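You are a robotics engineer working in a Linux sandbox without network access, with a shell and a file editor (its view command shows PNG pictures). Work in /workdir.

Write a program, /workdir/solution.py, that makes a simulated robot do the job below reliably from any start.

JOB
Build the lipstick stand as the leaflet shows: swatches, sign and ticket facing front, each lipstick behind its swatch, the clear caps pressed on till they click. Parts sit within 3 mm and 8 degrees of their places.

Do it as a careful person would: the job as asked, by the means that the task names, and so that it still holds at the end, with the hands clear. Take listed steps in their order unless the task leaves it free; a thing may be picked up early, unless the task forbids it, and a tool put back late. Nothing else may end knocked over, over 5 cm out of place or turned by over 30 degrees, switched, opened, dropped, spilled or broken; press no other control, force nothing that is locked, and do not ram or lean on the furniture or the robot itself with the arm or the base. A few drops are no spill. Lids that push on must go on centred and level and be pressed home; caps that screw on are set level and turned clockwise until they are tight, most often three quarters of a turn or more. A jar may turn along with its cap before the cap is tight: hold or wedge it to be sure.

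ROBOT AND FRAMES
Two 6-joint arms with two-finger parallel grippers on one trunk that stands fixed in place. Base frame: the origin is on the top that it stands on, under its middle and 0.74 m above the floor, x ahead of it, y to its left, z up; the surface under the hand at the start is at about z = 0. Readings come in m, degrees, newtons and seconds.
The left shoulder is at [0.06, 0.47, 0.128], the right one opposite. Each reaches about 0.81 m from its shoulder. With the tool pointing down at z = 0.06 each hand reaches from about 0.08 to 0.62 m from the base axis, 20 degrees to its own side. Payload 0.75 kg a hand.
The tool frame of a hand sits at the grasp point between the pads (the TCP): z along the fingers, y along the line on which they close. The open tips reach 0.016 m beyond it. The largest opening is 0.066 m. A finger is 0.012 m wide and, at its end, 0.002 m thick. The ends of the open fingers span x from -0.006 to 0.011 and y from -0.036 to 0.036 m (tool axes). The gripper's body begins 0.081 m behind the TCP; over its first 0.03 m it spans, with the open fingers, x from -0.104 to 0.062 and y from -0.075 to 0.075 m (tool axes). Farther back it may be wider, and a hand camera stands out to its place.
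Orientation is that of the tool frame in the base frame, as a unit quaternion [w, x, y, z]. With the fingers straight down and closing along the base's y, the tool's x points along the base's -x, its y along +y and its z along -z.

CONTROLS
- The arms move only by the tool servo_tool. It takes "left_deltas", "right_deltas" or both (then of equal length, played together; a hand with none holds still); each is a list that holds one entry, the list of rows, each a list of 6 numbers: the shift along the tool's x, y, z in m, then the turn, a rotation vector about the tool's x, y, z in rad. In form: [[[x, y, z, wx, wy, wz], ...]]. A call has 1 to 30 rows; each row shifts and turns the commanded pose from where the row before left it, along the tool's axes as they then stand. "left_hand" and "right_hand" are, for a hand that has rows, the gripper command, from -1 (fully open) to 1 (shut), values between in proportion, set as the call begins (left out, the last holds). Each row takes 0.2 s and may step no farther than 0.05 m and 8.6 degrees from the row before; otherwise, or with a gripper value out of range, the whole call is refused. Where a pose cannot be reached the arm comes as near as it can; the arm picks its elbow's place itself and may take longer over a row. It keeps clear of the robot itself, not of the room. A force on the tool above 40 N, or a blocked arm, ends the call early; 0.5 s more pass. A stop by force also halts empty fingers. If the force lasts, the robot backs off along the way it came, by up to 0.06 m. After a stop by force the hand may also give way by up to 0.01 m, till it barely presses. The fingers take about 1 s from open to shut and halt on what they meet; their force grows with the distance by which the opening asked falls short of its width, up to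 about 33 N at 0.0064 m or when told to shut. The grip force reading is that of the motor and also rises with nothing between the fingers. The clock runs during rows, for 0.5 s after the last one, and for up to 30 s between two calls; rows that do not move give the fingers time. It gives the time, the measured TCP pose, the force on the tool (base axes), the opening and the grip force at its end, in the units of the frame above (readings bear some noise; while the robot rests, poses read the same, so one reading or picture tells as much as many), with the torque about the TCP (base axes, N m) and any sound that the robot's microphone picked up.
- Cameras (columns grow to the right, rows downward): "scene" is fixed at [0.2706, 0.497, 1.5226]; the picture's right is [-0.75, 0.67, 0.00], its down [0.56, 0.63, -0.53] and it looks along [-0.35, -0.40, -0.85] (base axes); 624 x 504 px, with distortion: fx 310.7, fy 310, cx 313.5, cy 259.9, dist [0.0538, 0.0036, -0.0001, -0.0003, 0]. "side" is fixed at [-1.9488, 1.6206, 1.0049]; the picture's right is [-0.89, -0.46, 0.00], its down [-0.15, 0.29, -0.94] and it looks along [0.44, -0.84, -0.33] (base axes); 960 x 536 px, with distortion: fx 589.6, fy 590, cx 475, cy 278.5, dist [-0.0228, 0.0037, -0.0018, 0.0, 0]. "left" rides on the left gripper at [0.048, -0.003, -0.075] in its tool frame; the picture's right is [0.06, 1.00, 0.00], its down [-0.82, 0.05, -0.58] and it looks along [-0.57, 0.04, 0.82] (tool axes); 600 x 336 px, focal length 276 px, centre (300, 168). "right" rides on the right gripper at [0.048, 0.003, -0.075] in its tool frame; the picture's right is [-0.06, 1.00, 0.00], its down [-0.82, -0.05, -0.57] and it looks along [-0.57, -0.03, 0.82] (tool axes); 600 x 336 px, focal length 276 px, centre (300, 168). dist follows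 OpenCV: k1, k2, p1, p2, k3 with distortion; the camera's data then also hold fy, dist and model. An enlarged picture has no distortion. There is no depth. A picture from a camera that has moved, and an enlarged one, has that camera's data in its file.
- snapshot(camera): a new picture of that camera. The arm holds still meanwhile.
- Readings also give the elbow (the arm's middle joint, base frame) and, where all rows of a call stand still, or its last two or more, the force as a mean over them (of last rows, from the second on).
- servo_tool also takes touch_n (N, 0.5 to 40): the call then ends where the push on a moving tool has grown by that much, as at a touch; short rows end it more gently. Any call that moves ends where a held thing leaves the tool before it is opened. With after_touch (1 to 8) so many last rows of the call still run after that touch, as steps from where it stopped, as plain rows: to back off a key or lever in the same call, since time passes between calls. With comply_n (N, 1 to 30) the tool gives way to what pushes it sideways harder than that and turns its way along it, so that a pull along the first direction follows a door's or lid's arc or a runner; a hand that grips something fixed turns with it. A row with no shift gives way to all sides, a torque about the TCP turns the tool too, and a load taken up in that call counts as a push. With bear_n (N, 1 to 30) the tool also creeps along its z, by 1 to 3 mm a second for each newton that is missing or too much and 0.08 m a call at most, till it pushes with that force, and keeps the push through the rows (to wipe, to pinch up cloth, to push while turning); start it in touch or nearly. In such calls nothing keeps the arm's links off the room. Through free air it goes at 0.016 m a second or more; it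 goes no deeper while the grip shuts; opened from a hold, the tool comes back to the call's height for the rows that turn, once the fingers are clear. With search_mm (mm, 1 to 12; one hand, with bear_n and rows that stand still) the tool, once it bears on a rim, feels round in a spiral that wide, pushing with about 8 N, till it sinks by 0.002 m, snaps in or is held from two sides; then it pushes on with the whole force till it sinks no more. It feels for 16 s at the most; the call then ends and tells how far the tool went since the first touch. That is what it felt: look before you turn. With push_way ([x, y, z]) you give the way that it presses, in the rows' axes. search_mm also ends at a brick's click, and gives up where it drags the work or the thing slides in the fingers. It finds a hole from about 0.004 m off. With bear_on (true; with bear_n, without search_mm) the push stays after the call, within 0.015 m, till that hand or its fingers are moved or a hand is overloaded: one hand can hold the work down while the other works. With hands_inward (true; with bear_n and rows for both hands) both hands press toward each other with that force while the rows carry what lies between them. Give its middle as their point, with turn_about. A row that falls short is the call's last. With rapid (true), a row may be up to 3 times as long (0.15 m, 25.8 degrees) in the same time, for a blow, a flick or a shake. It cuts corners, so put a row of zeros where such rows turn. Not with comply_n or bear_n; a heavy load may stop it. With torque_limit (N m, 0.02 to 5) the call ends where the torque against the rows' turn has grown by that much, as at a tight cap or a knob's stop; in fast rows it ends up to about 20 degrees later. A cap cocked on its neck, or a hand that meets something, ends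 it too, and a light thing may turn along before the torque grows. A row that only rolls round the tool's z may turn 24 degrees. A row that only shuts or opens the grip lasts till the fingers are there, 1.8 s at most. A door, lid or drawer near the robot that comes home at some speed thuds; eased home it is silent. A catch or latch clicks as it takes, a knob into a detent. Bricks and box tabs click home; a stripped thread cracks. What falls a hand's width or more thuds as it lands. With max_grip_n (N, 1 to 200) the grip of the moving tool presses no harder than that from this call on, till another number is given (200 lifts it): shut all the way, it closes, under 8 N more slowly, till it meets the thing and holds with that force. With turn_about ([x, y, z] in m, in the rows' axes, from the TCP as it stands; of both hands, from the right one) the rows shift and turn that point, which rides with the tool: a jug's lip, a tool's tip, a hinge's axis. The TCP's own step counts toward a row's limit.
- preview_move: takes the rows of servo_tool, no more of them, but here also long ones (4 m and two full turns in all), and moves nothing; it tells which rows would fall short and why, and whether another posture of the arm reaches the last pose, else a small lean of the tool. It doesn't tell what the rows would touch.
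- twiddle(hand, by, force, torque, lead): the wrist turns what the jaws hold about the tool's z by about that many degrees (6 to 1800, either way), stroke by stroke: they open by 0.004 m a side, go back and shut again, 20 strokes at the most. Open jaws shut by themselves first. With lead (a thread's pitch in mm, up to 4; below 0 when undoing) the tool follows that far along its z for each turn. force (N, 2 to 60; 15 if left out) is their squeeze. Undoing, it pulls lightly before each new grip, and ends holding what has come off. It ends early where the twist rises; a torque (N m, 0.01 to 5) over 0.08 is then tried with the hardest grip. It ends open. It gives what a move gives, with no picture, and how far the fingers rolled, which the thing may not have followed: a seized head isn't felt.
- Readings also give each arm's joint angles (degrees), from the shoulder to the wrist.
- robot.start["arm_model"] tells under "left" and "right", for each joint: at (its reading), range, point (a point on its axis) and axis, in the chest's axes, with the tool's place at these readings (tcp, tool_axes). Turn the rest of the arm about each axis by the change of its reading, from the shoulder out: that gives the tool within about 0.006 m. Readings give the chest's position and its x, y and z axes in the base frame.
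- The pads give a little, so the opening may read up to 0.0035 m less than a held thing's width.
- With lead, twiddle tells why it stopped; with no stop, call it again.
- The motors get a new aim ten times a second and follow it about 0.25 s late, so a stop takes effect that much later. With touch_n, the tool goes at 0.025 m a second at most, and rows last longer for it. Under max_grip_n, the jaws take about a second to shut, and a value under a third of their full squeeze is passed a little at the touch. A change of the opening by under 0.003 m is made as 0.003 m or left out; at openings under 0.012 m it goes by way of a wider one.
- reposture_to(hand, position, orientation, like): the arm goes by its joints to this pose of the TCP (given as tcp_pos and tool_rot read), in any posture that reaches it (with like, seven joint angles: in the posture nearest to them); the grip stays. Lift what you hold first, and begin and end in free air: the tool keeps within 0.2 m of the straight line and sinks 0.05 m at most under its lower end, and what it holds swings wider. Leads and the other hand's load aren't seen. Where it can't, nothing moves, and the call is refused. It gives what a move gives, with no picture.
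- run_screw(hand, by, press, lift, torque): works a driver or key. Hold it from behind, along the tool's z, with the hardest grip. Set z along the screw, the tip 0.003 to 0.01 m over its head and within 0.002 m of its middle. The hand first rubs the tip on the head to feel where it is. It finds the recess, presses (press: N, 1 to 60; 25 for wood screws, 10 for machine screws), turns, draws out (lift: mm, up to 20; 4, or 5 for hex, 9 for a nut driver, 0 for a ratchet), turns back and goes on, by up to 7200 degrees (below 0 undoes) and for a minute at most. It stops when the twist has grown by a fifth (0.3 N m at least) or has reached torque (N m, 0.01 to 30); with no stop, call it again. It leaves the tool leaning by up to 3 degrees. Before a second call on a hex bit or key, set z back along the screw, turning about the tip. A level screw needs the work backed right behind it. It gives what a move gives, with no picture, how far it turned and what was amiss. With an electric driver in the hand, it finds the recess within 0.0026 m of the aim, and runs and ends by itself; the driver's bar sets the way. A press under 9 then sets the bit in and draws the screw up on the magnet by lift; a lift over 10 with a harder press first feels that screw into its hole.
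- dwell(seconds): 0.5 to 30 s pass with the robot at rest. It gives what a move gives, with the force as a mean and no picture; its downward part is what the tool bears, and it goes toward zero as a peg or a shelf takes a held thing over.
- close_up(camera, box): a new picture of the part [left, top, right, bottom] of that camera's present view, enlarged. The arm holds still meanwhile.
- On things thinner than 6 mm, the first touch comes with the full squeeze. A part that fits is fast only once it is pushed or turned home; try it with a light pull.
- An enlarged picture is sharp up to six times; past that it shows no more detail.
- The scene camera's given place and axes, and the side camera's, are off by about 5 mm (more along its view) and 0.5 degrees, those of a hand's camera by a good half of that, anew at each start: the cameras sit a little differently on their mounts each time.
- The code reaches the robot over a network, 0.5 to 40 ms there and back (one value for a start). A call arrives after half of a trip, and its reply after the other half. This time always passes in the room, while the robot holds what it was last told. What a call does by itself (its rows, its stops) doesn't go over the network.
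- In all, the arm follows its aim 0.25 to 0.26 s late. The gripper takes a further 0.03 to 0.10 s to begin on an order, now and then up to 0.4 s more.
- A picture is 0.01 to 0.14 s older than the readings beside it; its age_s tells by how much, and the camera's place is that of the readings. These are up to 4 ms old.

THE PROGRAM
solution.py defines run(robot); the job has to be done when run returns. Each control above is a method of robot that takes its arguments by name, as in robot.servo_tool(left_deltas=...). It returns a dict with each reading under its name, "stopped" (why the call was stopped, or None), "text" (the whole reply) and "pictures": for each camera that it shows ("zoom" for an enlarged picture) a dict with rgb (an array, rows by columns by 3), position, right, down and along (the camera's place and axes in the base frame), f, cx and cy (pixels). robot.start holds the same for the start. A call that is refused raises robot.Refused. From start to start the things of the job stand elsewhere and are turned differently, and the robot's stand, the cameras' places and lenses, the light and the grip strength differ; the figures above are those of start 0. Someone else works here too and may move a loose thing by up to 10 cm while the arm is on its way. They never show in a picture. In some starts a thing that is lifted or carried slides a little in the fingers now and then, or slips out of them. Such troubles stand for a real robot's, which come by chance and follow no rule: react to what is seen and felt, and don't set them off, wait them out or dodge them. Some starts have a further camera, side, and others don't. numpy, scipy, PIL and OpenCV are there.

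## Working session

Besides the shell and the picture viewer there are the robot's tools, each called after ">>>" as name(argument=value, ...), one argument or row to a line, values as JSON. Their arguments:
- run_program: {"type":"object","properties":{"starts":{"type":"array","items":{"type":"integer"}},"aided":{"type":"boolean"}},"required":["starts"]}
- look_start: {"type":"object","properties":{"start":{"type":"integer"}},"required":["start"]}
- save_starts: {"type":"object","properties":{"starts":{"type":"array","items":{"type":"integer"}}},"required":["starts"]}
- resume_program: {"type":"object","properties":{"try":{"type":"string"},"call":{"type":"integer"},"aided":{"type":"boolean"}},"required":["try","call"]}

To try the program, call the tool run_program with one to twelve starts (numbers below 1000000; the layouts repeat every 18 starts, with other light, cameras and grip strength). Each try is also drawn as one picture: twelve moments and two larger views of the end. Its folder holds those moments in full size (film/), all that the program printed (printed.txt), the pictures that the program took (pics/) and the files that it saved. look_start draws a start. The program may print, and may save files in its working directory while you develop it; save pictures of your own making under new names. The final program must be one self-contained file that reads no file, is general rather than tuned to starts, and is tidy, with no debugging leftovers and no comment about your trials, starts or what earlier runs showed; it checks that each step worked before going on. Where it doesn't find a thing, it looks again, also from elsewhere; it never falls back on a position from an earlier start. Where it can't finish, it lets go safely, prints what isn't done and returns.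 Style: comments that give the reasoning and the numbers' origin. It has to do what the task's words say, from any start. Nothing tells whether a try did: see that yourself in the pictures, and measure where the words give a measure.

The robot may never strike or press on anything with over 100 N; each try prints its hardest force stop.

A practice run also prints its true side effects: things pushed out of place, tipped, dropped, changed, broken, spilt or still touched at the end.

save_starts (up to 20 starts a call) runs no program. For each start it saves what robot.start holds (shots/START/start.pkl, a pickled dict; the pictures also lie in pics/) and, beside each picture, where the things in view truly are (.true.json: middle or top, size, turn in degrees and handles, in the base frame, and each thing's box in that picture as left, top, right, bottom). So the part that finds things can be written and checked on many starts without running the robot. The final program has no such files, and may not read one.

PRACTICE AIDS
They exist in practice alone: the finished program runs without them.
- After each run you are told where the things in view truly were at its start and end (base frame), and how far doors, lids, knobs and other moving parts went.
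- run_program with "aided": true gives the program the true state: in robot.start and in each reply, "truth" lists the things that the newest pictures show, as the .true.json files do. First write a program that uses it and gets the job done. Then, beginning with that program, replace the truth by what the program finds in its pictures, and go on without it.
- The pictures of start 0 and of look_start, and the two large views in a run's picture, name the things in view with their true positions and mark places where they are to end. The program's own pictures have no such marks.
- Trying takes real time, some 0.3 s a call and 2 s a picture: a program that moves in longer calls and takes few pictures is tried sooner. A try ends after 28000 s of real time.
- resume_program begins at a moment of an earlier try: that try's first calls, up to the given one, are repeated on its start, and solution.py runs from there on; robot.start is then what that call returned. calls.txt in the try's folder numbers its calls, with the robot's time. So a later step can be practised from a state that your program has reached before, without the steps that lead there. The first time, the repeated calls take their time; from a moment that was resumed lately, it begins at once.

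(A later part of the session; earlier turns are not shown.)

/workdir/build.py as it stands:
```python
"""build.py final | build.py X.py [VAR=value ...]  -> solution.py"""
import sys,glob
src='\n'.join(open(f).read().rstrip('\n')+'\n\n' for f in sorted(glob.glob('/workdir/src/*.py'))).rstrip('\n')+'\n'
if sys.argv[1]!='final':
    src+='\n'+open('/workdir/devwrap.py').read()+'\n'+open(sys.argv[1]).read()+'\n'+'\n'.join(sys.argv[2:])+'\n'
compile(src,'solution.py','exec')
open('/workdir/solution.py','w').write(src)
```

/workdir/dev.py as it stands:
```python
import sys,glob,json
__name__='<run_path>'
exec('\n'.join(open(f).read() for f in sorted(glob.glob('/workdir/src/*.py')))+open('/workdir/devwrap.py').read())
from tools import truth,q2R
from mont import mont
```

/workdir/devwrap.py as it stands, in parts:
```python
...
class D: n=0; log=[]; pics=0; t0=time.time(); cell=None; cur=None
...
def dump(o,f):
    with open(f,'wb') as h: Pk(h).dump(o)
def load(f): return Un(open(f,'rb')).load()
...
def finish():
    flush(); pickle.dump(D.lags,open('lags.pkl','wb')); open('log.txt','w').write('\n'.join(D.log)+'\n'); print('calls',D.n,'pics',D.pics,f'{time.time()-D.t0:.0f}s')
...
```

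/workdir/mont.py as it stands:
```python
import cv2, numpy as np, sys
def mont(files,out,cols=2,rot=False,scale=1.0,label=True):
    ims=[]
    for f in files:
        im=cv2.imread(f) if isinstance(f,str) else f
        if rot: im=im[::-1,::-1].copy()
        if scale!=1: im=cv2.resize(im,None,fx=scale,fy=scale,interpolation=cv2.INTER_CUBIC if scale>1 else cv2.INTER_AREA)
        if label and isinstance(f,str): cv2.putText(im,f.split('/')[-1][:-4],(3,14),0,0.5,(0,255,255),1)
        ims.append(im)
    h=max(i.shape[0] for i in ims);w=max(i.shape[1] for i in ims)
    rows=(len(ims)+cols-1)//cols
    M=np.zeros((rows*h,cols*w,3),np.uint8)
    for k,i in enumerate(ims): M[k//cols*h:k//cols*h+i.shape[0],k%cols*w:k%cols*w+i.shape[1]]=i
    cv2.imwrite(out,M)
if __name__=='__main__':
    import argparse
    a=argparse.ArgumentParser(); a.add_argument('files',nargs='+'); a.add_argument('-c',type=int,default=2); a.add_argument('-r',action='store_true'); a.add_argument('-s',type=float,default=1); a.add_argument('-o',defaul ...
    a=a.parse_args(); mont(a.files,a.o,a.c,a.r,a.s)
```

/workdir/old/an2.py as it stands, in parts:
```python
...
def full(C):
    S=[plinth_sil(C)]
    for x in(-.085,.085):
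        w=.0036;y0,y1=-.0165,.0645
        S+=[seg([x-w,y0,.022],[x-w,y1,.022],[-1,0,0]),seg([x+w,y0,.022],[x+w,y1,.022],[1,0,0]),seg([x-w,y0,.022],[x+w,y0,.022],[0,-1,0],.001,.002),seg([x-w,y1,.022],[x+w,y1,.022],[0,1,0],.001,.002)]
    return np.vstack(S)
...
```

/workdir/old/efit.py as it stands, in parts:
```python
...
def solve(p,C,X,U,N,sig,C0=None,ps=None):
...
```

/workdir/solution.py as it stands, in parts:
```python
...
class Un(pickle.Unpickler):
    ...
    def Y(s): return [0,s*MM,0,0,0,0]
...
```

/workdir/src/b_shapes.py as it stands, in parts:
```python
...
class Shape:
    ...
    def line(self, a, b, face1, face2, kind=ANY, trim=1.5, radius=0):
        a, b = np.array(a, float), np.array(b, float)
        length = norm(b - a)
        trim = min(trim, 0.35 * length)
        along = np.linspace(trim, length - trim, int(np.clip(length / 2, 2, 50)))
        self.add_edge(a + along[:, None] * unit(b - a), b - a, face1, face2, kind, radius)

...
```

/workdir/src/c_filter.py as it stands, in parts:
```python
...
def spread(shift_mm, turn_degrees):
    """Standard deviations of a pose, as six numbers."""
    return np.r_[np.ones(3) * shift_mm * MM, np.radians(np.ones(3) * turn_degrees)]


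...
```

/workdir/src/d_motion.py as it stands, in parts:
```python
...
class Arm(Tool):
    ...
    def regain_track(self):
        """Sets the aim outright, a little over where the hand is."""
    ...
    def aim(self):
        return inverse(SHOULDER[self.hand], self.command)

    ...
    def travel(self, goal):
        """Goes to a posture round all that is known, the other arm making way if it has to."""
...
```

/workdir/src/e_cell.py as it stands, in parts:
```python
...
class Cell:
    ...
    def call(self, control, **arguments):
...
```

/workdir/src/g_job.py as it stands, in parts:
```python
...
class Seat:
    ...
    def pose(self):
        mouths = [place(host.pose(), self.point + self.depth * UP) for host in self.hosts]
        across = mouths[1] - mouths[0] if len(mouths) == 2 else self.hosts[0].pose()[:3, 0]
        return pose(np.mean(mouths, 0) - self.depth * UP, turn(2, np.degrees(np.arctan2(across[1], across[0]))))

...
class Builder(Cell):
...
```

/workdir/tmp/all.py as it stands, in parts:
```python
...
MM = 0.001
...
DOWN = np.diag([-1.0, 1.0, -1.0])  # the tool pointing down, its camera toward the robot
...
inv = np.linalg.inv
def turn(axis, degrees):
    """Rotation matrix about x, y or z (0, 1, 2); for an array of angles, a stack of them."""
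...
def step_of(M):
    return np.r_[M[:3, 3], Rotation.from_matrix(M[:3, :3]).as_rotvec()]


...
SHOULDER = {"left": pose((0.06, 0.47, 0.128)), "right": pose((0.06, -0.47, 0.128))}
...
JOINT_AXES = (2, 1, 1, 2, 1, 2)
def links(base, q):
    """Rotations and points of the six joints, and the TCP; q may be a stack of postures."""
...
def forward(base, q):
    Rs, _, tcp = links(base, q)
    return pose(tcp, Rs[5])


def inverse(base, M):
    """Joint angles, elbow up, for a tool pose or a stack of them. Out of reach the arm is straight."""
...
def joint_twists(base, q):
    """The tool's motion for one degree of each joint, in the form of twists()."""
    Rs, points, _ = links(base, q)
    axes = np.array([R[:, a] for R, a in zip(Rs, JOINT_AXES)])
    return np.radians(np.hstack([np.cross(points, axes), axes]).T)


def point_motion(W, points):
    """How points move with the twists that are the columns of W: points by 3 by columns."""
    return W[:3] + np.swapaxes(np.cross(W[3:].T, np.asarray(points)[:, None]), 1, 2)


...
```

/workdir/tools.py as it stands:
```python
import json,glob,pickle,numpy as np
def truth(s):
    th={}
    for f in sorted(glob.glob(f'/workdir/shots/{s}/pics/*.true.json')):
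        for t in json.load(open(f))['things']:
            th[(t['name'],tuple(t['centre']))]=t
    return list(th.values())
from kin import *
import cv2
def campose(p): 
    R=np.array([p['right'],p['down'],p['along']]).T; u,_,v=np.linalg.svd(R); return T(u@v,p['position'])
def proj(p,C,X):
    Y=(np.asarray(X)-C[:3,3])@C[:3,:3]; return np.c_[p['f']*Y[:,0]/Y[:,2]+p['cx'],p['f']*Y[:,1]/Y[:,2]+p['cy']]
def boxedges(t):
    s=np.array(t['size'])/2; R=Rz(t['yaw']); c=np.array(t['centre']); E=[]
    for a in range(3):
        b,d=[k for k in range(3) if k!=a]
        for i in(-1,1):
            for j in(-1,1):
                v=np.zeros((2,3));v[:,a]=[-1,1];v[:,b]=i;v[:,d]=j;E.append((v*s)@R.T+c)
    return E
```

```bash
cd /workdir && cat > a4.py <<'E'
from dev import *
o=pickle.load(open(sorted(glob.glob('runs/*/out.pkl'))[-1],'rb'))
B=SHOULDER['right']
last=None
for k in range(0,len(o)):
    e=o[k]
    if e[0] not in('y0.3','y0.5','y2','y-2','roll','y2+zero'): continue
    if e[0]!=last: print(e[0]); last=e[0]
    M=pose(e[2],Rotation.from_quat(np.roll(e[3],-1)).as_matrix())
    print(np.array(e[2])*1000,*['%.4f'%x for x in e[3]],inverse(B,M),np.delete(e[4],2))
E
python3 a4.py
```

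```text
y0.3
[ 479.3 -470.   252.1] 0.0010 0.0000 1.0000 0.0000 [ 0.   12.2  69.51  0.   98.17  0.  ] [ 0.  12.3 69.4  0.  98.2  0. ]
[ 479.3 -469.8  252.1] 0.0010 0.0000 1.0000 0.0000 [ 0.03 12.2  69.51 -0.   98.17  0.03] [ 0.  12.3 69.4  0.  98.2  0. ]
[ 479.3 -469.8  252.1] 0.0010 0.0000 1.0000 0.0000 [ 0.03 12.2  69.51 -0.   98.17  0.03] [ 0.  12.3 69.4  0.  98.2  0. ]
[ 479.3 -469.7  252.1] 0.0010 0.0000 1.0000 0.0000 [ 0.04 12.2  69.51 -0.   98.17  0.04] [ 0.  12.3 69.4  0.  98.2  0. ]
[ 479.3 -469.7  252.1] 0.0010 0.0000 1.0000 0.0000 [ 0.04 12.2  69.51 -0.   98.17  0.04] [ 0.  12.3 69.4  0.  98.2  0. ]
[ 479.3 -469.7  252.1] 0.0010 0.0000 1.0000 0.0000 [ 0.04 12.2  69.51 -0.   98.17  0.04] [ 0.  12.3 69.4  0.  98.2  0. ]
[ 479.4 -468.7  252.1] 0.0010 0.0000 1.0000 0.0000 [ 0.18 12.22 69.48 -0.   98.18  0.18] [ 0.1 12.3 69.4  0.  98.2  0.1]
[ 479.5 -468.6  252. ] 0.0010 0.0000 1.0000 0.0000 [ 0.19 12.24 69.47 -0.   98.17  0.19] [ 0.2 12.3 69.4  0.  98.2  0.1]
[ 479.5 -468.6  252. ] 0.0010 0.0000 1.0000 0.0000 [ 0.19 12.24 69.47 -0.   98.17  0.19] [ 0.2 12.3 69.4  0.  98.2  0.1]
[ 479.5 -468.6  252. ] 0.0010 0.0000 1.0000 0.0000 [ 0.19 12.24 69.47 -0.   98.17  0.19] [ 0.2 12.3 69.4  0.  98.2  0.1]
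[ 479.5 -468.6  252. ] 0.0010 0.0000 1.0000 0.0000 [ 0.19 12.24 69.47 -0.   98.17  0.19] [ 0.2 12.3 69.4  0.  98.2  0.1]
[ 479.5 -467.1  252. ] 0.0010 0.0000 1.0000 0.0000 [ 0.4  12.24 69.47 -0.   98.17  0.4 ] [ 0.4 12.3 69.4  0.  98.2  0.3]
y0.5
[ 479.5 -467.1  252. ] 0.0010 0.0000 1.0000 0.0000 [ 0.4  12.24 69.47 -0.   98.17  0.4 ] [ 0.4 12.3 69.4  0.  98.2  0.3]
[ 479.5 -467.1  252. ] 0.0010 0.0000 1.0000 0.0000 [ 0.4  12.24 69.47 -0.   98.17  0.4 ] [ 0.4 12.3 69.4  0.  98.2  0.3]
[ 479.4 -466.5  251.8] 0.0010 0.0000 1.0000 0.0000 [ 0.48 12.21 69.55 -0.   98.12  0.48] [ 0.5 12.3 69.4  0.  98.2  0.4]
[ 479.6 -465.7  252. ] 0.0010 0.0000 1.0000 0.0000 [ 0.59 12.27 69.44 -0.   98.18  0.59] [ 0.6 12.3 69.4  0.  98.2  0.5]
[ 479.5 -465.   251.9] 0.0010 0.0000 1.0000 0.0000 [ 0.68 12.24 69.49 -0.   98.15  0.68] [ 0.7 12.3 69.4  0.  98.2  0.6]
[ 479.4 -464.2  252. ] 0.0010 0.0000 1.0000 0.0000 [ 0.79 12.23 69.49 -0.   98.17  0.79] [ 0.8 12.3 69.4  0.  98.2  0.7]
[ 479.4 -464.2  252. ] 0.0010 0.0000 1.0000 0.0000 [ 0.79 12.23 69.49 -0.   98.17  0.79] [ 0.8 12.3 69.4  0.  98.2  0.7]
[ 479.4 -463.6  251.9] 0.0010 0.0000 1.0000 0.0000 [ 0.88 12.22 69.51 -0.   98.15  0.87] [ 0.9 12.3 69.4  0.  98.2  0.8]
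[ 480.2 -462.7  252. ] 0.0030 0.0000 1.0000 0.0000 [ 1.   12.23 69.49 -0.01 97.94  1.  ] [ 1.  12.3 69.4  0.  98.   0.9]
[ 480.3 -462.   252. ] 0.0030 -0.0010 1.0000 0.0000 [ 1.09 12.26 69.45 -0.01 97.95  0.98] [ 1.1 12.3 69.4  0.  98.   1. ]
y2
[ 480.3 -450.2  252.6] 0.0040 -0.0010 1.0000 0.0000 [ 2.71 12.27 69.31 -0.02 97.96  2.59] [ 2.7 12.4 69.2  0.  98.   2.6]
[ 480.5 -449.2  252.5] 0.0040 -0.0010 1.0000 0.0000 [ 2.84 12.32 69.26 -0.02 97.96  2.72] [ 2.8 12.4 69.2  0.  98.   2.7]
[ 480.4 -446.2  252. ] 0.0040 -0.0010 1.0000 0.0000 [ 3.25 12.32 69.36 -0.03 97.86  3.13] [ 3.2 12.5 69.2  0.  98.   3.1]
[ 480.2 -444.   252. ] 0.0040 0.0000 1.0000 0.0010 [ 3.5  12.3  69.39  0.09 97.85  3.51] [ 3.5 12.5 69.2  0.  98.   3.4]
[ 480.5 -442.9  251.7] 0.0040 0.0000 1.0000 0.0010 [ 3.65 12.37 69.35  0.09 97.82  3.66] [ 3.7 12.5 69.1  0.  98.   3.6]
[ 480.4 -441.   251.9] 0.0040 0.0000 1.0000 0.0010 [ 3.91 12.38 69.29  0.08 97.86  3.92] [ 3.9 12.5 69.1  0.  98.   3.8]
[ 480.  -439.1  251.8] 0.0040 0.0000 1.0000 0.0010 [ 4.17 12.32 69.4   0.08 97.82  4.18] [ 4.2 12.5 69.1  0.  98.   4.1]
[ 480.3 -436.8  251.8] 0.0040 0.0000 1.0000 0.0010 [ 4.48 12.43 69.25  0.08 97.86  4.49] [ 4.5 12.5 69.1  0.  98.   4.4]
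[ 480.  -434.5  251.7] 0.0040 -0.0010 1.0000 0.0010 [ 4.8  12.4  69.31  0.08 97.83  4.69] [ 4.8 12.5 69.1  0.  98.   4.7]
[ 479.7 -431.7  251.8] 0.0040 -0.0010 1.0000 0.0010 [ 5.18 12.39 69.3   0.07 97.84  5.08] [ 5.2 12.5 69.1  0.  98.   5.1]
y-2
[ 479.7 -431.7  251.8] 0.0040 -0.0010 1.0000 0.0010 [ 5.18 12.39 69.3   0.07 97.84  5.08] [ 5.2 12.5 69.1  0.  98.   5.1]
[ 479.9 -433.6  251.8] 0.0040 -0.0010 1.0000 0.0010 [ 4.92 12.4  69.29  0.08 97.85  4.81] [ 4.9 12.5 69.1  0.  98.   4.8]
[ 480.2 -436.3  251.8] 0.0040 0.0000 1.0000 0.0010 [ 4.55 12.41 69.27  0.08 97.85  4.56] [ 4.6 12.5 69.1  0.  98.   4.5]
[ 480.2 -437.4  251.9] 0.0040 0.0000 1.0000 0.0010 [ 4.4  12.4  69.27  0.08 97.87  4.41] [ 4.4 12.5 69.1  0.  98.   4.3]
[ 480.4 -439.8  252. ] 0.0040 0.0000 1.0000 0.0010 [ 4.07 12.4  69.24  0.08 97.89  4.08] [ 4.1 12.5 69.1  0.  98.   4.1]
[ 480.5 -441.3  251.8] 0.0040 0.0000 1.0000 0.0010 [ 3.86 12.4  69.29  0.08 97.85  3.88] [ 3.9 12.5 69.1  0.  98.   3.8]
[ 480.8 -444.1  251.9] 0.0040 0.0000 1.0000 0.0000 [ 3.54 12.43 69.22 -0.03 97.89  3.53] [ 3.5 12.6 69.1  0.  98.   3.5]
[ 480.7 -446.   251.7] 0.0040 0.0000 1.0000 0.0000 [ 3.28 12.38 69.34 -0.03 97.83  3.27] [ 3.3 12.6 69.1  0.  98.   3.2]
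[ 480.9 -448.6  251.6] 0.0040 0.0000 1.0000 0.0000 [ 2.92 12.39 69.34 -0.02 97.81  2.92] [ 2.9 12.6 69.1  0.  98.   2.9]
[ 481.1 -449.8  251.9] 0.0040 0.0000 1.0000 0.0000 [ 2.76 12.43 69.23 -0.02 97.89  2.75] [ 2.7 12.6 69.1  0.  98.   2.7]
roll
[ 481.4 -490.5  251.1] 0.0040 0.0070 1.0000 0.0010 [-2.85 12.48 69.31  0.14 97.76 -2.03] [-2.8 12.6 69.2  0.1 97.8 -2.1]
[ 481.4 -490.1  251.1] 0.0040 0.0170 1.0000 0.0030 [-2.9  12.48 69.31  0.36 97.76 -0.9 ] [-2.9 12.6 69.2  0.4 97.8 -1. ]
[ 481.4 -490.6  251.1] 0.0040 0.0290 1.0000 0.0020 [-2.91 12.48 69.31  0.24 97.76  0.44] [-2.9 12.6 69.2  0.2 97.8  0.3]
[ 481.5 -491.   251.1] 0.0040 0.0360 0.9990 0.0010 [-2.91 12.5  69.28  0.12 97.76  1.23] [-2.9 12.6 69.2  0.1 97.8  1.2]
[ 481.5 -490.5  251.2] 0.0050 0.0470 0.9990 0.0030 [-2.95 12.41 69.39  0.35 97.63  2.49] [-3.  12.6 69.2  0.4 97.8  2.4]
[ 481.5 -491.5  251.1] 0.0050 0.0580 0.9980 0.0020 [-3.03 12.42 69.4   0.23 97.61  3.66] [-3.  12.6 69.2  0.1 97.8  3.6]
[ 481.5 -491.3  251.2] 0.0040 0.0680 0.9980 0.0030 [-3.05 12.5  69.26  0.34 97.78  4.79] [-3.1 12.6 69.2  0.3 97.8  4.7]
[ 481.4 -491.9  251.1] 0.0050 0.0780 0.9970 0.0000 [-2.97 12.4  69.42 -0.02 97.61  5.98] [-3.  12.6 69.2  0.1 97.8  6. ]
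y2+zero
[ 481.3 -490.2  251.1] 0.0050 0.0780 0.9970 0.0000 [-2.74 12.36 69.48 -0.02 97.59  6.21] [-2.8 12.6 69.2  0.1 97.8  6.2]
[ 481.7 -488.   251. ] 0.0050 0.0780 0.9970 0.0000 [-2.43 12.42 69.41 -0.02 97.6   6.51] [-2.5 12.6 69.2  0.1 97.8  6.4]
[ 481.7 -485.9  251.3] 0.0050 0.0780 0.9970 0.0000 [-2.15 12.41 69.36 -0.02 97.65  6.8 ] [-2.2 12.6 69.2  0.1 97.8  6.8]
[ 481.7 -483.5  251.2] 0.0050 0.0780 0.9970 0.0000 [-1.82 12.39 69.41 -0.03 97.62  7.12] [-1.8 12.6 69.2  0.1 97.8  7.1]
[ 481.9 -481.4  251.1] 0.0050 0.0780 0.9970 0.0000 [-1.53 12.42 69.39 -0.03 97.61  7.41] [-1.6 12.6 69.2  0.1 97.8  7.4]
[ 482.2 -479.6  252.1] 0.0050 0.0780 0.9970 0.0000 [-1.29 12.51 69.08 -0.03 97.84  7.65] [-1.3 12.6 69.   0.  97.8  7.6]
[ 482.6 -477.9  251.6] 0.0050 0.0780 0.9970 0.0000 [-1.05 12.57 69.08 -0.03 97.77  7.89] [-1.1 12.7 69.   0.  97.8  7.8]
[ 482.7 -476.   251.9] 0.0050 0.0780 0.9970 0.0000 [-0.8  12.6  68.99 -0.04 97.84  8.15] [-0.8 12.7 68.9  0.  97.8  8.1]
```

```bash
cd /workdir && cat > x3.py <<'E'
def run(robot):
    D.robot=robot; c=Builder(robot); c.explored=True
    arm=c.arms[1]; arm.regain_track(); out=[]
    q0=np.array([25,12,70,-12,85,10.]); arm.travel(q0)
    rng=np.random.default_rng(1); bias=np.array([0,-.75,-.55,-.03,-.05,0]); S=np.array([.5,1.3,1.1,.8,.8,.8])
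    def go(tag,aim,zeros):
        q=arm.q; a0=arm.aim(); T=forward(SHOULDER['right'],aim)
        if zeros<0:
            quaternion = np.roll(Rotation.from_matrix(T[:3, :3]).as_quat(), 1)
            c.call('reposture_to',hand='right',position=T[:3,3].tolist(),orientation=quaternion.tolist(),like=c.reply['right_joint angles'])
        else:
            c.call('servo_tool',right_deltas=[[step_of(inv(arm.command)@T).tolist()]+[[0.]*6]*zeros])
        arm.command=T
        out.append((tag,a0,aim,q,arm.q,c.reply['right_joint angles'],c.reply['clock']))
    for tag,z,n in(('z1',1,70),('z3',3,60),('rep',-1,60)):
        for k in range(n): go(tag,arm.q+bias+S*rng.uniform(-1,1,6)*(1 if k%3 else 2)+.1*(q0-arm.q),z)
    pickle.dump(out,open('out.pkl','wb'))
    finish()
E
python3 build.py x3.py
cat > a3.py <<'E'
from dev import *
import sys
o=pickle.load(open(sorted(glob.glob('runs/*/out.pkl'))[-1],'rb'))
tags=list(dict.fromkeys(e[0] for e in o))
W=250;im=np.full((W*len(tags),W*6,3),255,'u1')
def J(e): return np.delete(e[5],2)+[0,-.11,.15,0,0,0]
for r,tag in enumerate(tags):
    ks=[k for k in range(1,len(o)) if o[k][0]==tag]
    X=np.array([o[k][2]-J(o[k-1]) for k in ks]);Y=np.array([o[k][2]-J(o[k]) for k in ks])
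    print(tag,np.diff([o[k][6] for k in ks]).mean())
    for j in range(6):
        S=[1.1,2.8,2.4,1.7,1.7,1.7][j];b=[0,-.75,-.55,0,0,0][j]
        f=lambda x,y:(int(j*W+W/2+(x-b)/S*W/2),int(r*W+W/2-(y-b)/S*W))
        for g in np.arange(-3,3.1,.5):
            if abs(g)<S: cv2.line(im,f(g+b,b-S/2),f(g+b,b+S/2),(225,)*3)
            if abs(g)<S/2: cv2.line(im,f(b-S,g+b),f(b+S,g+b),(225,)*3)
        cv2.rectangle(im,(j*W,r*W),(j*W+W,r*W+W),(0,0,0))
        for k,(x,y) in enumerate(zip(X[:,j],Y[:,j])): cv2.circle(im,f(x,y),2,(255-int(255*k/len(X)),0,int(255*k/len(X))),-1)
cv2.imwrite('tmp/m.png',im)
E
```

```text
(no output)
```

>>> run_program(
  starts=[0],
  aided=true,
)

```text
start 0: the program ran to its end; ended at 196 s after 192 calls; force stops 0; side effects: none; picture: runs/016_start0/film.png
truly, at the start (base frame, m): lipstick stand plinth middle [0.27, 0.021, 0.011], turned -85.0 degrees; stepped side panel middle [0.291, 0.26, 0.066], turned -90.0 degrees; stepped side panel middle [0.291, 0.2, 0.066], turned -90.0 degrees; pale swatch bar middle [0.289, -0.251, 0.008], turned -79.0 degrees; dark swatch bar middle [0.406, -0.226, 0.008], turned -92.0 degrees; header sign middle [0.403, 0.28, 0.047], turned -90.0 degrees; white swab cup middle [0.087, 0.207, 0.021], turned -65.0 degrees; grey swab cup middle [0.174, 0.249, 0.021], turned -62.0 degrees; beige lipstick middle [0.222, -0.291, 0.034], turned -93.0 degrees; pink lipstick middle [0.127, -0.089, 0.034], turned -63.0 degrees; orange lipstick middle [0.239, -0.43, 0.034], turned -120.0 degrees; red lipstick middle [0.1, -0.174, 0.034], turned -66.0 degrees; purple lipstick middle [0.097, -0.287, 0.034], turned -126.0 degrees; brown lipstick middle [0.218, -0.234, 0.034], turned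 -88.0 degrees; lipstick stand leaflet middle [0.551, -0.194, 0.133], turned -92.0 degrees
truly, at the end (base frame, m): lipstick stand plinth middle [0.27, 0.021, 0.011], turned -85.0 degrees; stepped side panel middle [0.291, 0.26, 0.066], turned -90.0 degrees; stepped side panel middle [0.291, 0.2, 0.066], turned -90.0 degrees; pale swatch bar middle [0.289, -0.251, 0.008], turned -79.0 degrees; dark swatch bar middle [0.406, -0.226, 0.008], turned -92.0 degrees; header sign middle [0.403, 0.28, 0.047], turned -90.0 degrees; white swab cup middle [0.087, 0.207, 0.021], turned -65.0 degrees; grey swab cup middle [0.174, 0.249, 0.021], turned -62.0 degrees; beige lipstick middle [0.222, -0.291, 0.034], turned -93.0 degrees; pink lipstick middle [0.127, -0.089, 0.034], turned -63.0 degrees; orange lipstick middle [0.239, -0.43, 0.034], turned -120.0 degrees; red lipstick middle [0.1, -0.174, 0.034], turned -66.0 degrees; purple lipstick middle [0.097, -0.287, 0.034], turned -126.0 degrees; brown lipstick middle [0.218, -0.234, 0.034], turned -88.0 degrees; lipstick stand leaflet middle [0.551, -0.194, 0.133], turned -92.0 degrees
calls 192 pics 0 272s
```

```bash
cd /workdir && python3 a3.py
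```

```text
z1 0.9367647058823529
z3 1.3389830508474574
rep 0.7644067796610169
```

View /workdir/tmp/m.png

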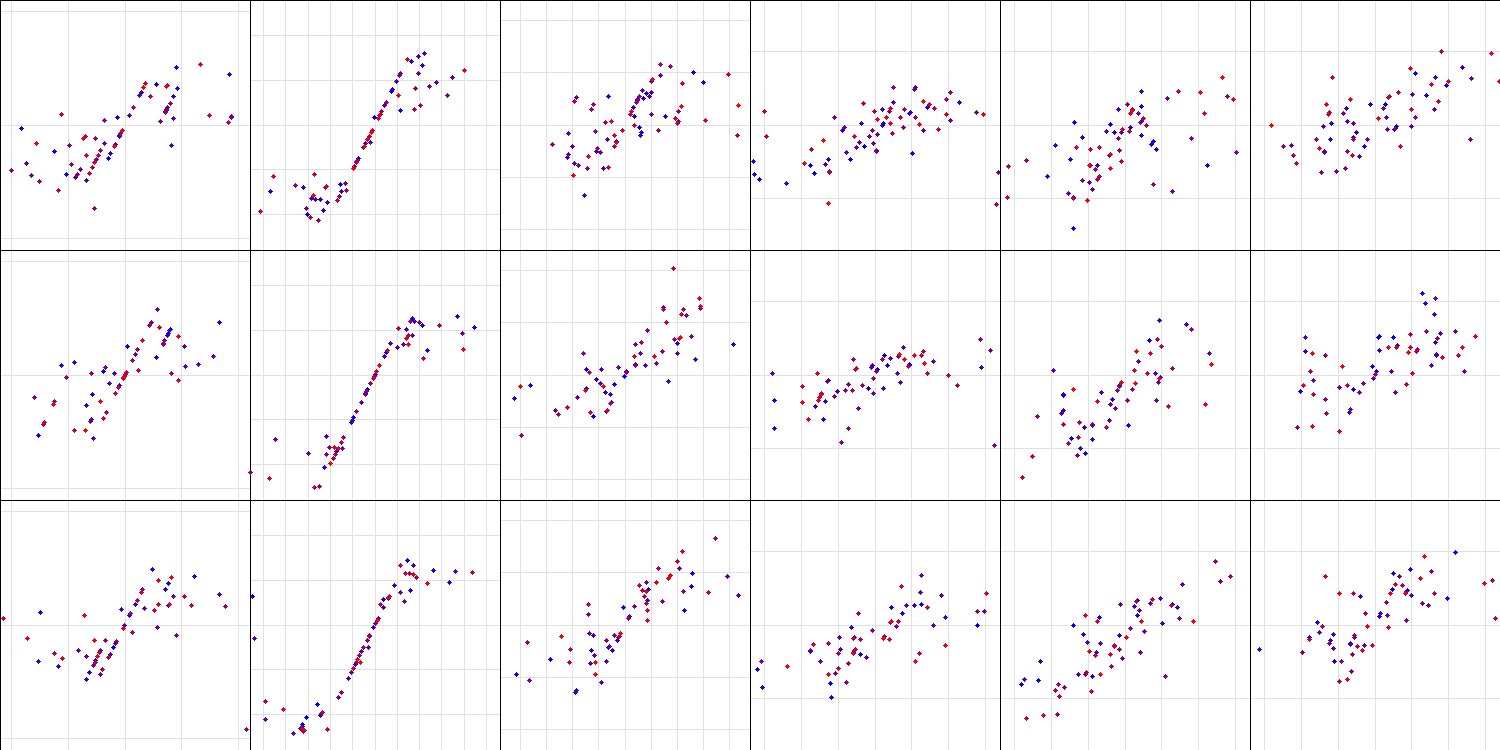

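```bash
cd /workdir && cat > x3.py <<'E'
def run(robot):
    D.robot=robot; c=Builder(robot); c.explored=True
    arm=c.arms[1]; arm.regain_track(); out=[]
    q0=np.array([0,12,70,0,98,0.]); arm.travel(q0)
    c.call('reposture_to',hand='right',position=[.48,-.47,.25],orientation=[0,0,1,0],like=c.reply['right_joint angles'])
    def go(tag,rows,**k):
        r=c.call('servo_tool',right_deltas=[[list(map(float,x)) for x in rows]],**k)
        out.append((tag,np.array(rows),r['right_tcp_pos'],r['right_tool_rot'],r['right_joint angles'],r['clock']))
    Z=[0]*6; S=np.array([-20,8,4,0,0,0])*MM
    for k in range(8): go('A1',[S]); go('B1',[-S])
    for k in range(6): go('A10',[S/10]*10); go('B10',[-S/10]*10)
    for k in range(10): go('loop',[S,S*0,-S])
    for k in range(8): go('loopslow',[S,S*0]+[-S/10]*10)
    for k in range(5): go('Atouch',[S],touch_n=35); go('Btouch',[-S],touch_n=35)
    for k in range(5): go('Arapid',[S],rapid=True); go('Brapid',[-S],rapid=True)
    for k in range(5): go('Acomply',[S],comply_n=30); go('Bcomply',[-S],comply_n=30)
    pickle.dump(out,open('out.pkl','wb'))
    finish()
E
python3 build.py x3.py
cat > a4.py <<'E'
from dev import *
o=pickle.load(open(sorted(glob.glob('runs/*/out.pkl'))[-1],'rb'))
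for tag in dict.fromkeys(e[0] for e in o):
    P=np.array([e[2] for e in o if e[0]==tag])*1000
    print(tag,P.mean(0).round(1),P.std(0),' '.join('(%.1f %.1f %.1f)'%tuple(p-P.mean(0)) for p in P))
E
```

```text
(no output)
```

>>> run_program(
  starts=[0],
  aided=true,
)

```text
start 0: the program ran to its end; ended at 113 s after 79 calls; force stops 0; side effects: none; picture: runs/017_start0/film.png
truly, at the start (base frame, m): lipstick stand plinth middle [0.27, 0.021, 0.011], turned -85.0 degrees; stepped side panel middle [0.291, 0.26, 0.066], turned -90.0 degrees; stepped side panel middle [0.291, 0.2, 0.066], turned -90.0 degrees; pale swatch bar middle [0.289, -0.251, 0.008], turned -79.0 degrees; dark swatch bar middle [0.406, -0.226, 0.008], turned -92.0 degrees; header sign middle [0.403, 0.28, 0.047], turned -90.0 degrees; white swab cup middle [0.087, 0.207, 0.021], turned -65.0 degrees; grey swab cup middle [0.174, 0.249, 0.021], turned -62.0 degrees; beige lipstick middle [0.222, -0.291, 0.034], turned -93.0 degrees; pink lipstick middle [0.127, -0.089, 0.034], turned -63.0 degrees; orange lipstick middle [0.239, -0.43, 0.034], turned -120.0 degrees; red lipstick middle [0.1, -0.174, 0.034], turned -66.0 degrees; purple lipstick middle [0.097, -0.287, 0.034], turned -126.0 degrees; brown lipstick middle [0.218, -0.234, 0.034], turned -88.0 degrees; lipstick stand leaflet middle [0.551, -0.194, 0.133], turned -92.0 degrees
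truly, at the end (base frame, m): lipstick stand plinth middle [0.27, 0.021, 0.011], turned -85.0 degrees; stepped side panel middle [0.291, 0.26, 0.066], turned -90.0 degrees; stepped side panel middle [0.291, 0.2, 0.066], turned -90.0 degrees; pale swatch bar middle [0.289, -0.251, 0.008], turned -79.0 degrees; dark swatch bar middle [0.406, -0.226, 0.008], turned -92.0 degrees; header sign middle [0.403, 0.28, 0.047], turned -90.0 degrees; white swab cup middle [0.087, 0.207, 0.021], turned -65.0 degrees; grey swab cup middle [0.174, 0.249, 0.021], turned -62.0 degrees; beige lipstick middle [0.222, -0.291, 0.034], turned -93.0 degrees; pink lipstick middle [0.127, -0.089, 0.034], turned -63.0 degrees; orange lipstick middle [0.239, -0.43, 0.034], turned -120.0 degrees; red lipstick middle [0.1, -0.174, 0.034], turned -66.0 degrees; purple lipstick middle [0.097, -0.287, 0.034], turned -126.0 degrees; brown lipstick middle [0.218, -0.234, 0.034], turned -88.0 degrees; lipstick stand leaflet middle [0.551, -0.194, 0.133], turned -92.0 degrees
calls 79 pics 0 163s
```

```bash
cd /workdir && python3 a4.py
```

```text
A1 [ 498.1 -463.4  238.9] [0.27 0.39 0.34] (0.4 0.4 -0.1) (0.2 0.1 -0.1) (0.3 -0.1 -0.7) (-0.0 -0.4 -0.3) (-0.2 -0.1 0.4) (-0.5 -0.7 0.4) (-0.1 0.6 0.1) (-0.0 -0.2 0.0)
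B1 [ 482.1 -469.4  237.3] [0.5  0.73 0.67] (0.0 0.5 -0.1) (0.3 0.0 -1.2) (0.4 0.4 -0.2) (0.4 -1.0 0.1) (-0.9 -0.5 1.2) (-0.8 -1.2 0.7) (0.4 0.8 -0.3) (0.1 0.7 -0.2)
A10 [ 498.9 -463.3  239.8] [0.33 0.38 0.31] (-0.2 -0.5 -0.2) (-0.3 0.2 0.5) (0.0 -0.2 -0.5) (0.7 0.3 -0.2) (-0.2 0.6 0.1) (0.0 -0.3 0.0)
B10 [ 482.5 -468.8  236.9] [0.41 0.24 0.31] (-0.1 -0.0 -0.3) (0.8 0.3 -0.4) (-0.4 -0.2 0.5) (-0.4 -0.4 0.2) (0.1 0.1 -0.2) (0.2 0.2 0.1)
loop [ 482.5 -468.8  237.6] [0.46 0.69 0.59] (-0.2 0.6 0.7) (-0.1 0.9 -0.4) (-0.6 -0.4 -0.2) (-0.1 -0.1 -0.5) (-0.5 -0.9 0.5) (0.7 -1.2 0.4) (0.7 0.1 0.7) (0.4 0.0 -0.4) (-0.5 -0.4 0.3) (0.2 1.0 -1.2)
loopslow [ 482.6 -468.6  237.1] [0.35 0.27 0.47] (0.5 -0.6 0.3) (-0.0 0.0 -0.1) (-0.4 -0.1 0.4) (-0.0 -0.1 -0.2) (-0.3 0.0 -0.5) (-0.1 0.2 0.9) (-0.3 0.4 -0.2) (0.6 0.1 -0.6)
Atouch [ 499.8 -463.6  239. ] [0.6  0.44 0.24] (0.2 0.5 0.4) (0.0 0.5 -0.3) (0.7 -0.3 0.0) (0.2 -0.6 -0.2) (-1.1 -0.1 -0.1)
Btouch [ 483.1 -469.3  237. ] [0.87 0.6  0.48] (-0.6 0.2 -0.1) (1.0 0.6 -0.5) (0.8 -0.2 0.1) (0.3 -1.1 -0.5) (-1.3 0.4 0.8)
Arapid [ 497.  -463.7  239.4] [0.55 0.59 0.57] (-0.3 -0.1 -0.4) (-0.7 -0.5 0.1) (-0.2 0.0 -0.8) (0.8 1.1 0.0) (0.5 -0.5 0.9)
Brapid [ 481.5 -469.6  238.1] [0.92 0.29 0.7 ] (-1.3 -0.4 1.3) (-0.2 -0.3 -0.7) (-0.3 0.0 -0.5) (0.4 0.3 0.1) (1.5 0.3 -0.1)
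Acomply [ 498.5 -463.3  239.7] [0.29 0.39 0.32] (-0.3 -0.3 -0.1) (0.5 -0.6 0.4) (-0.2 0.2 0.3) (-0.2 0.1 -0.5) (0.0 0.5 -0.1)
Bcomply [ 483.1 -469.8  238.1] [0.24 0.15 0.23] (-0.0 0.2 0.2) (0.2 0.1 0.1) (-0.3 -0.1 -0.3) (0.4 -0.2 -0.3) (-0.1 0.1 0.2)
```

```bash
cd /workdir
cat > a5.py <<'E'
from dev import *
L=[]
for f in sorted(glob.glob('runs/*/lags.pkl')): L+=pickle.load(open(f,'rb'))
print(len(L))
def feats(q):
    Rs,P,tcp=links(pose(),q); out=np.zeros((6,4))
    pts=[(P[2],2),(P[3],3),(P[3]+Rs[5][:,2]*.1,6),(None,6)]
    for i,(p,n) in enumerate(pts):
        for j in range(n):
            ax=Rs[j][:,JOINT_AXES[j]]
            r=(p-P[j]) if p is not None else Rs[5][:,0]*.1
            out[j,i]=np.cross(ax,r)[2]
    return out
prev={}
rows=[]
for h,aim,q,side,moved,held,n in L:
    big=np.abs(q-prev.get(h,q+9))>1.5; prev[h]=q
    rows.append((aim-q,side,big,feats(q),h=='left',q))
for j in range(6):
    R=[r for r in rows if r[2][j]]
    y=np.array([r[0][j] for r in R]);s=np.array([r[1][j] for r in R]);F=np.array([r[3][j] for r in R])
    g=F@[.8,.75,.9,0]
    for nm,X in(('const',np.c_[np.ones(len(y)),s]),('g',np.c_[np.ones(len(y)),s,g]),('g,sg',np.c_[np.ones(len(y)),s,g,s*abs(g)]),('all',np.c_[np.ones(len(y)),s,F])):
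        c=np.linalg.lstsq(X,y,rcond=None)[0]; print(j,nm,len(y),c,(y-X@c).std().round(3),g.min().round(2),g.max().round(2))
E
python3 a5.py
```

```text
57
0 const 29 [-0.05  0.14] 0.115 0.0 0.0
0 g 29 [-0.05  0.14  0.  ] 0.115 0.0 0.0
0 g,sg 29 [-0.05  0.14  0.    0.  ] 0.115 0.0 0.0
0 all 29 [-0.05  0.14  0.    0.    0.    0.  ] 0.115 0.0 0.0
1 const 24 [-0.79  0.59] 0.402 -1.08 -0.34
1 g 24 [-0.01  0.66  1.14] 0.306 -1.08 -0.34
1 g,sg 24 [-0.04 -0.03  1.17  1.  ] 0.203 -1.08 -0.34
1 all 24 [ 1.23  0.68 -3.48 -6.04 12.1   2.08] 0.242 -1.08 -0.34
2 const 27 [-0.41  0.48] 0.307 -0.54 -0.39
2 g 27 [-2.93  0.48 -5.21] 0.261 -0.54 -0.39
2 g,sg 27 [-3.48  1.15 -6.34 -1.38] 0.26 -0.54 -0.39
2 all 27 [-2.47  0.45 -0.    1.94 -8.71  0.06] 0.242 -0.54 -0.39
3 const 25 [-0.08  0.23] 0.206 -0.05 0.06
3 g 25 [-0.04  0.14  5.16] 0.172 -0.05 0.06
3 g,sg 25 [-0.03  0.12  4.59  1.36] 0.171 -0.05 0.06
3 all 25 [-0.05  0.14  0.    0.    6.9   1.87] 0.161 -0.05 0.06
4 const 31 [-0.13  0.23] 0.27 -0.04 0.04
4 g 31 [-0.08  0.21  7.51] 0.231 -0.04 0.04
4 g,sg 31 [-0.08  0.19  7.44  0.89] 0.231 -0.04 0.04
4 all 31 [-0.09  0.21 -0.    0.    7.02  0.22] 0.231 -0.04 0.04
5 const 26 [-0.01  0.14] 0.213 -0.0 0.0
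5 g 26 [-0.01  0.14  0.  ] 0.213 -0.0 0.0
5 g,sg 26 [-0.01  0.14  0.   -0.  ] 0.213 -0.0 0.0
5 all 26 [-0.03  0.17  0.    0.   -0.   -4.52] 0.199 -0.0 0.0
```

```bash
cd /workdir && cat > sim1.py <<'E'
from dev import *
rng=np.random.default_rng(0)
B=SHOULDER['left']
M=pose((.3,-.06,.14),turn(2,-90)@turn(1,-30)@DOWN); goal=inverse(B,M); print(goal)
J=joint_twists(B,goal); Jt=np.vstack([point_motion(J,[M[:3,3]])[0],J[3:]])
N=np.linalg.solve(Jt,np.diag(spread(.4,.08))); C=N@N.T; print('jitter',np.sqrt(np.diag(C)))
PL=np.array([.17,.85,.45,.13,.22,.16])
SETS=np.array(list(itertools.product((0,1),repeat=6)),bool)[1:]
def trial(tips,tol,kappa,c,grow):
    V=point_motion(J,tips); lat=V[:,:2]-V[:,:2,1,None]*(V[:,2]/V[:,2,1,None])[:,None]
    A=np.vstack([lat.reshape(-1,6)/tol,V[:,2]/.0015,J[3:]/np.radians(1)])
    play=PL*(1+.15*rng.standard_normal(6)); bias=rng.standard_normal(6)*np.array([.04,.08,.08,.06,.08,.06])
    def move(q,aim):
        a=aim+N@rng.standard_normal(6)-bias; return np.clip(q,a-play,a+play)
    q=goal+N@rng.standard_normal(6)*1.3+bias
    extra=np.zeros(6); sg=np.sqrt(np.diag(C))
    for k in range(25):
        miss=A@(goal-q)
        if abs(miss).max()<1: break
        As=A*SETS[:,None,:]; dq=np.linalg.pinv(As)@miss
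        cost=((miss-dq@A.T)**2).sum(1)+c*np.einsum('sij,jk,sik->s',As,C,As)
        d=dq[cost.argmin()]*SETS[cost.argmin()]
        q2=move(q,q+d+np.sign(d)*(PL+(extra-kappa)*sg))
        extra=np.where((d!=0)&(abs(q2-q)<.3*abs(d)),extra+grow,0); q=q2
    q2=move(q,q+np.array([0,.5+PL[1],0,0,0,0]))
    return k,abs(lat.reshape(-1,6)@(goal-q2)).max()*1000
for nm,tips in(('panel',np.array([(.34,-.06,.022),(.26,-.06,.022)])),('cap',np.array([(.3,-.06,.11)]))):
  for tol in(.2,.3):
    for kappa,c,grow in((0,.3,0),(.5,.3,.4),(1,.3,.5),(.5,.1,.4),(.5,1,.4),(1,.1,.5)):
        r=np.array([trial(tips,tol*MM,kappa,c,grow) for _ in range(150)])
        print(nm,tol,kappa,c,grow,'calls',r[:,0].mean().round(1),np.percentile(r[:,0],90),'err',np.percentile(r[:,1],[50,90]))
E
python3 sim1.py
```

```text
[-60.84  28.69  70.79 -17.3   55.02  35.91]
jitter [0.06 0.1  0.19 0.12 0.16 0.14]
panel 0.2 0 0.3 0 calls 8.6 24.0 err [0.18 0.63]
panel 0.2 0.5 0.3 0.4 calls 9.7 24.0 err [0.2  0.82]
panel 0.2 1 0.3 0.5 calls 9.5 24.0 err [0.18 0.78]
panel 0.2 0.5 0.1 0.4 calls 8.5 20.099999999999994 err [0.18 0.58]
panel 0.2 0.5 1 0.4 calls 11.6 24.0 err [0.19 0.75]
panel 0.2 1 0.1 0.5 calls 8.9 23.0 err [0.18 0.67]
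panel 0.3 0 0.3 0 calls 6.2 14.0 err [0.25 0.71]
panel 0.3 0.5 0.3 0.4 calls 6.7 18.0 err [0.27 0.78]
panel 0.3 1 0.3 0.5 calls 6.0 14.0 err [0.26 0.59]
panel 0.3 0.5 0.1 0.4 calls 6.3 16.0 err [0.25 0.61]
panel 0.3 0.5 1 0.4 calls 7.8 18.099999999999994 err [0.28 0.68]
panel 0.3 1 0.1 0.5 calls 7.4 20.099999999999994 err [0.26 0.7 ]
cap 0.2 0 0.3 0 calls 5.6 14.0 err [0.15 0.35]
cap 0.2 0.5 0.3 0.4 calls 5.1 11.099999999999994 err [0.15 0.44]
cap 0.2 1 0.3 0.5 calls 6.2 15.099999999999994 err [0.17 0.5 ]
cap 0.2 0.5 0.1 0.4 calls 5.6 13.099999999999994 err [0.16 0.47]
cap 0.2 0.5 1 0.4 calls 7.7 22.0 err [0.17 0.51]
cap 0.2 1 0.1 0.5 calls 5.4 11.099999999999994 err [0.16 0.44]
cap 0.3 0 0.3 0 calls 3.3 8.0 err [0.2  0.47]
cap 0.3 0.5 0.3 0.4 calls 3.2 7.0 err [0.19 0.45]
cap 0.3 1 0.3 0.5 calls 4.1 9.099999999999994 err [0.2  0.45]
cap 0.3 0.5 0.1 0.4 calls 4.5 11.0 err [0.22 0.47]
cap 0.3 0.5 1 0.4 calls 4.0 8.099999999999994 err [0.21 0.54]
cap 0.3 1 0.1 0.5 calls 4.5 10.0 err [0.21 0.55]
```

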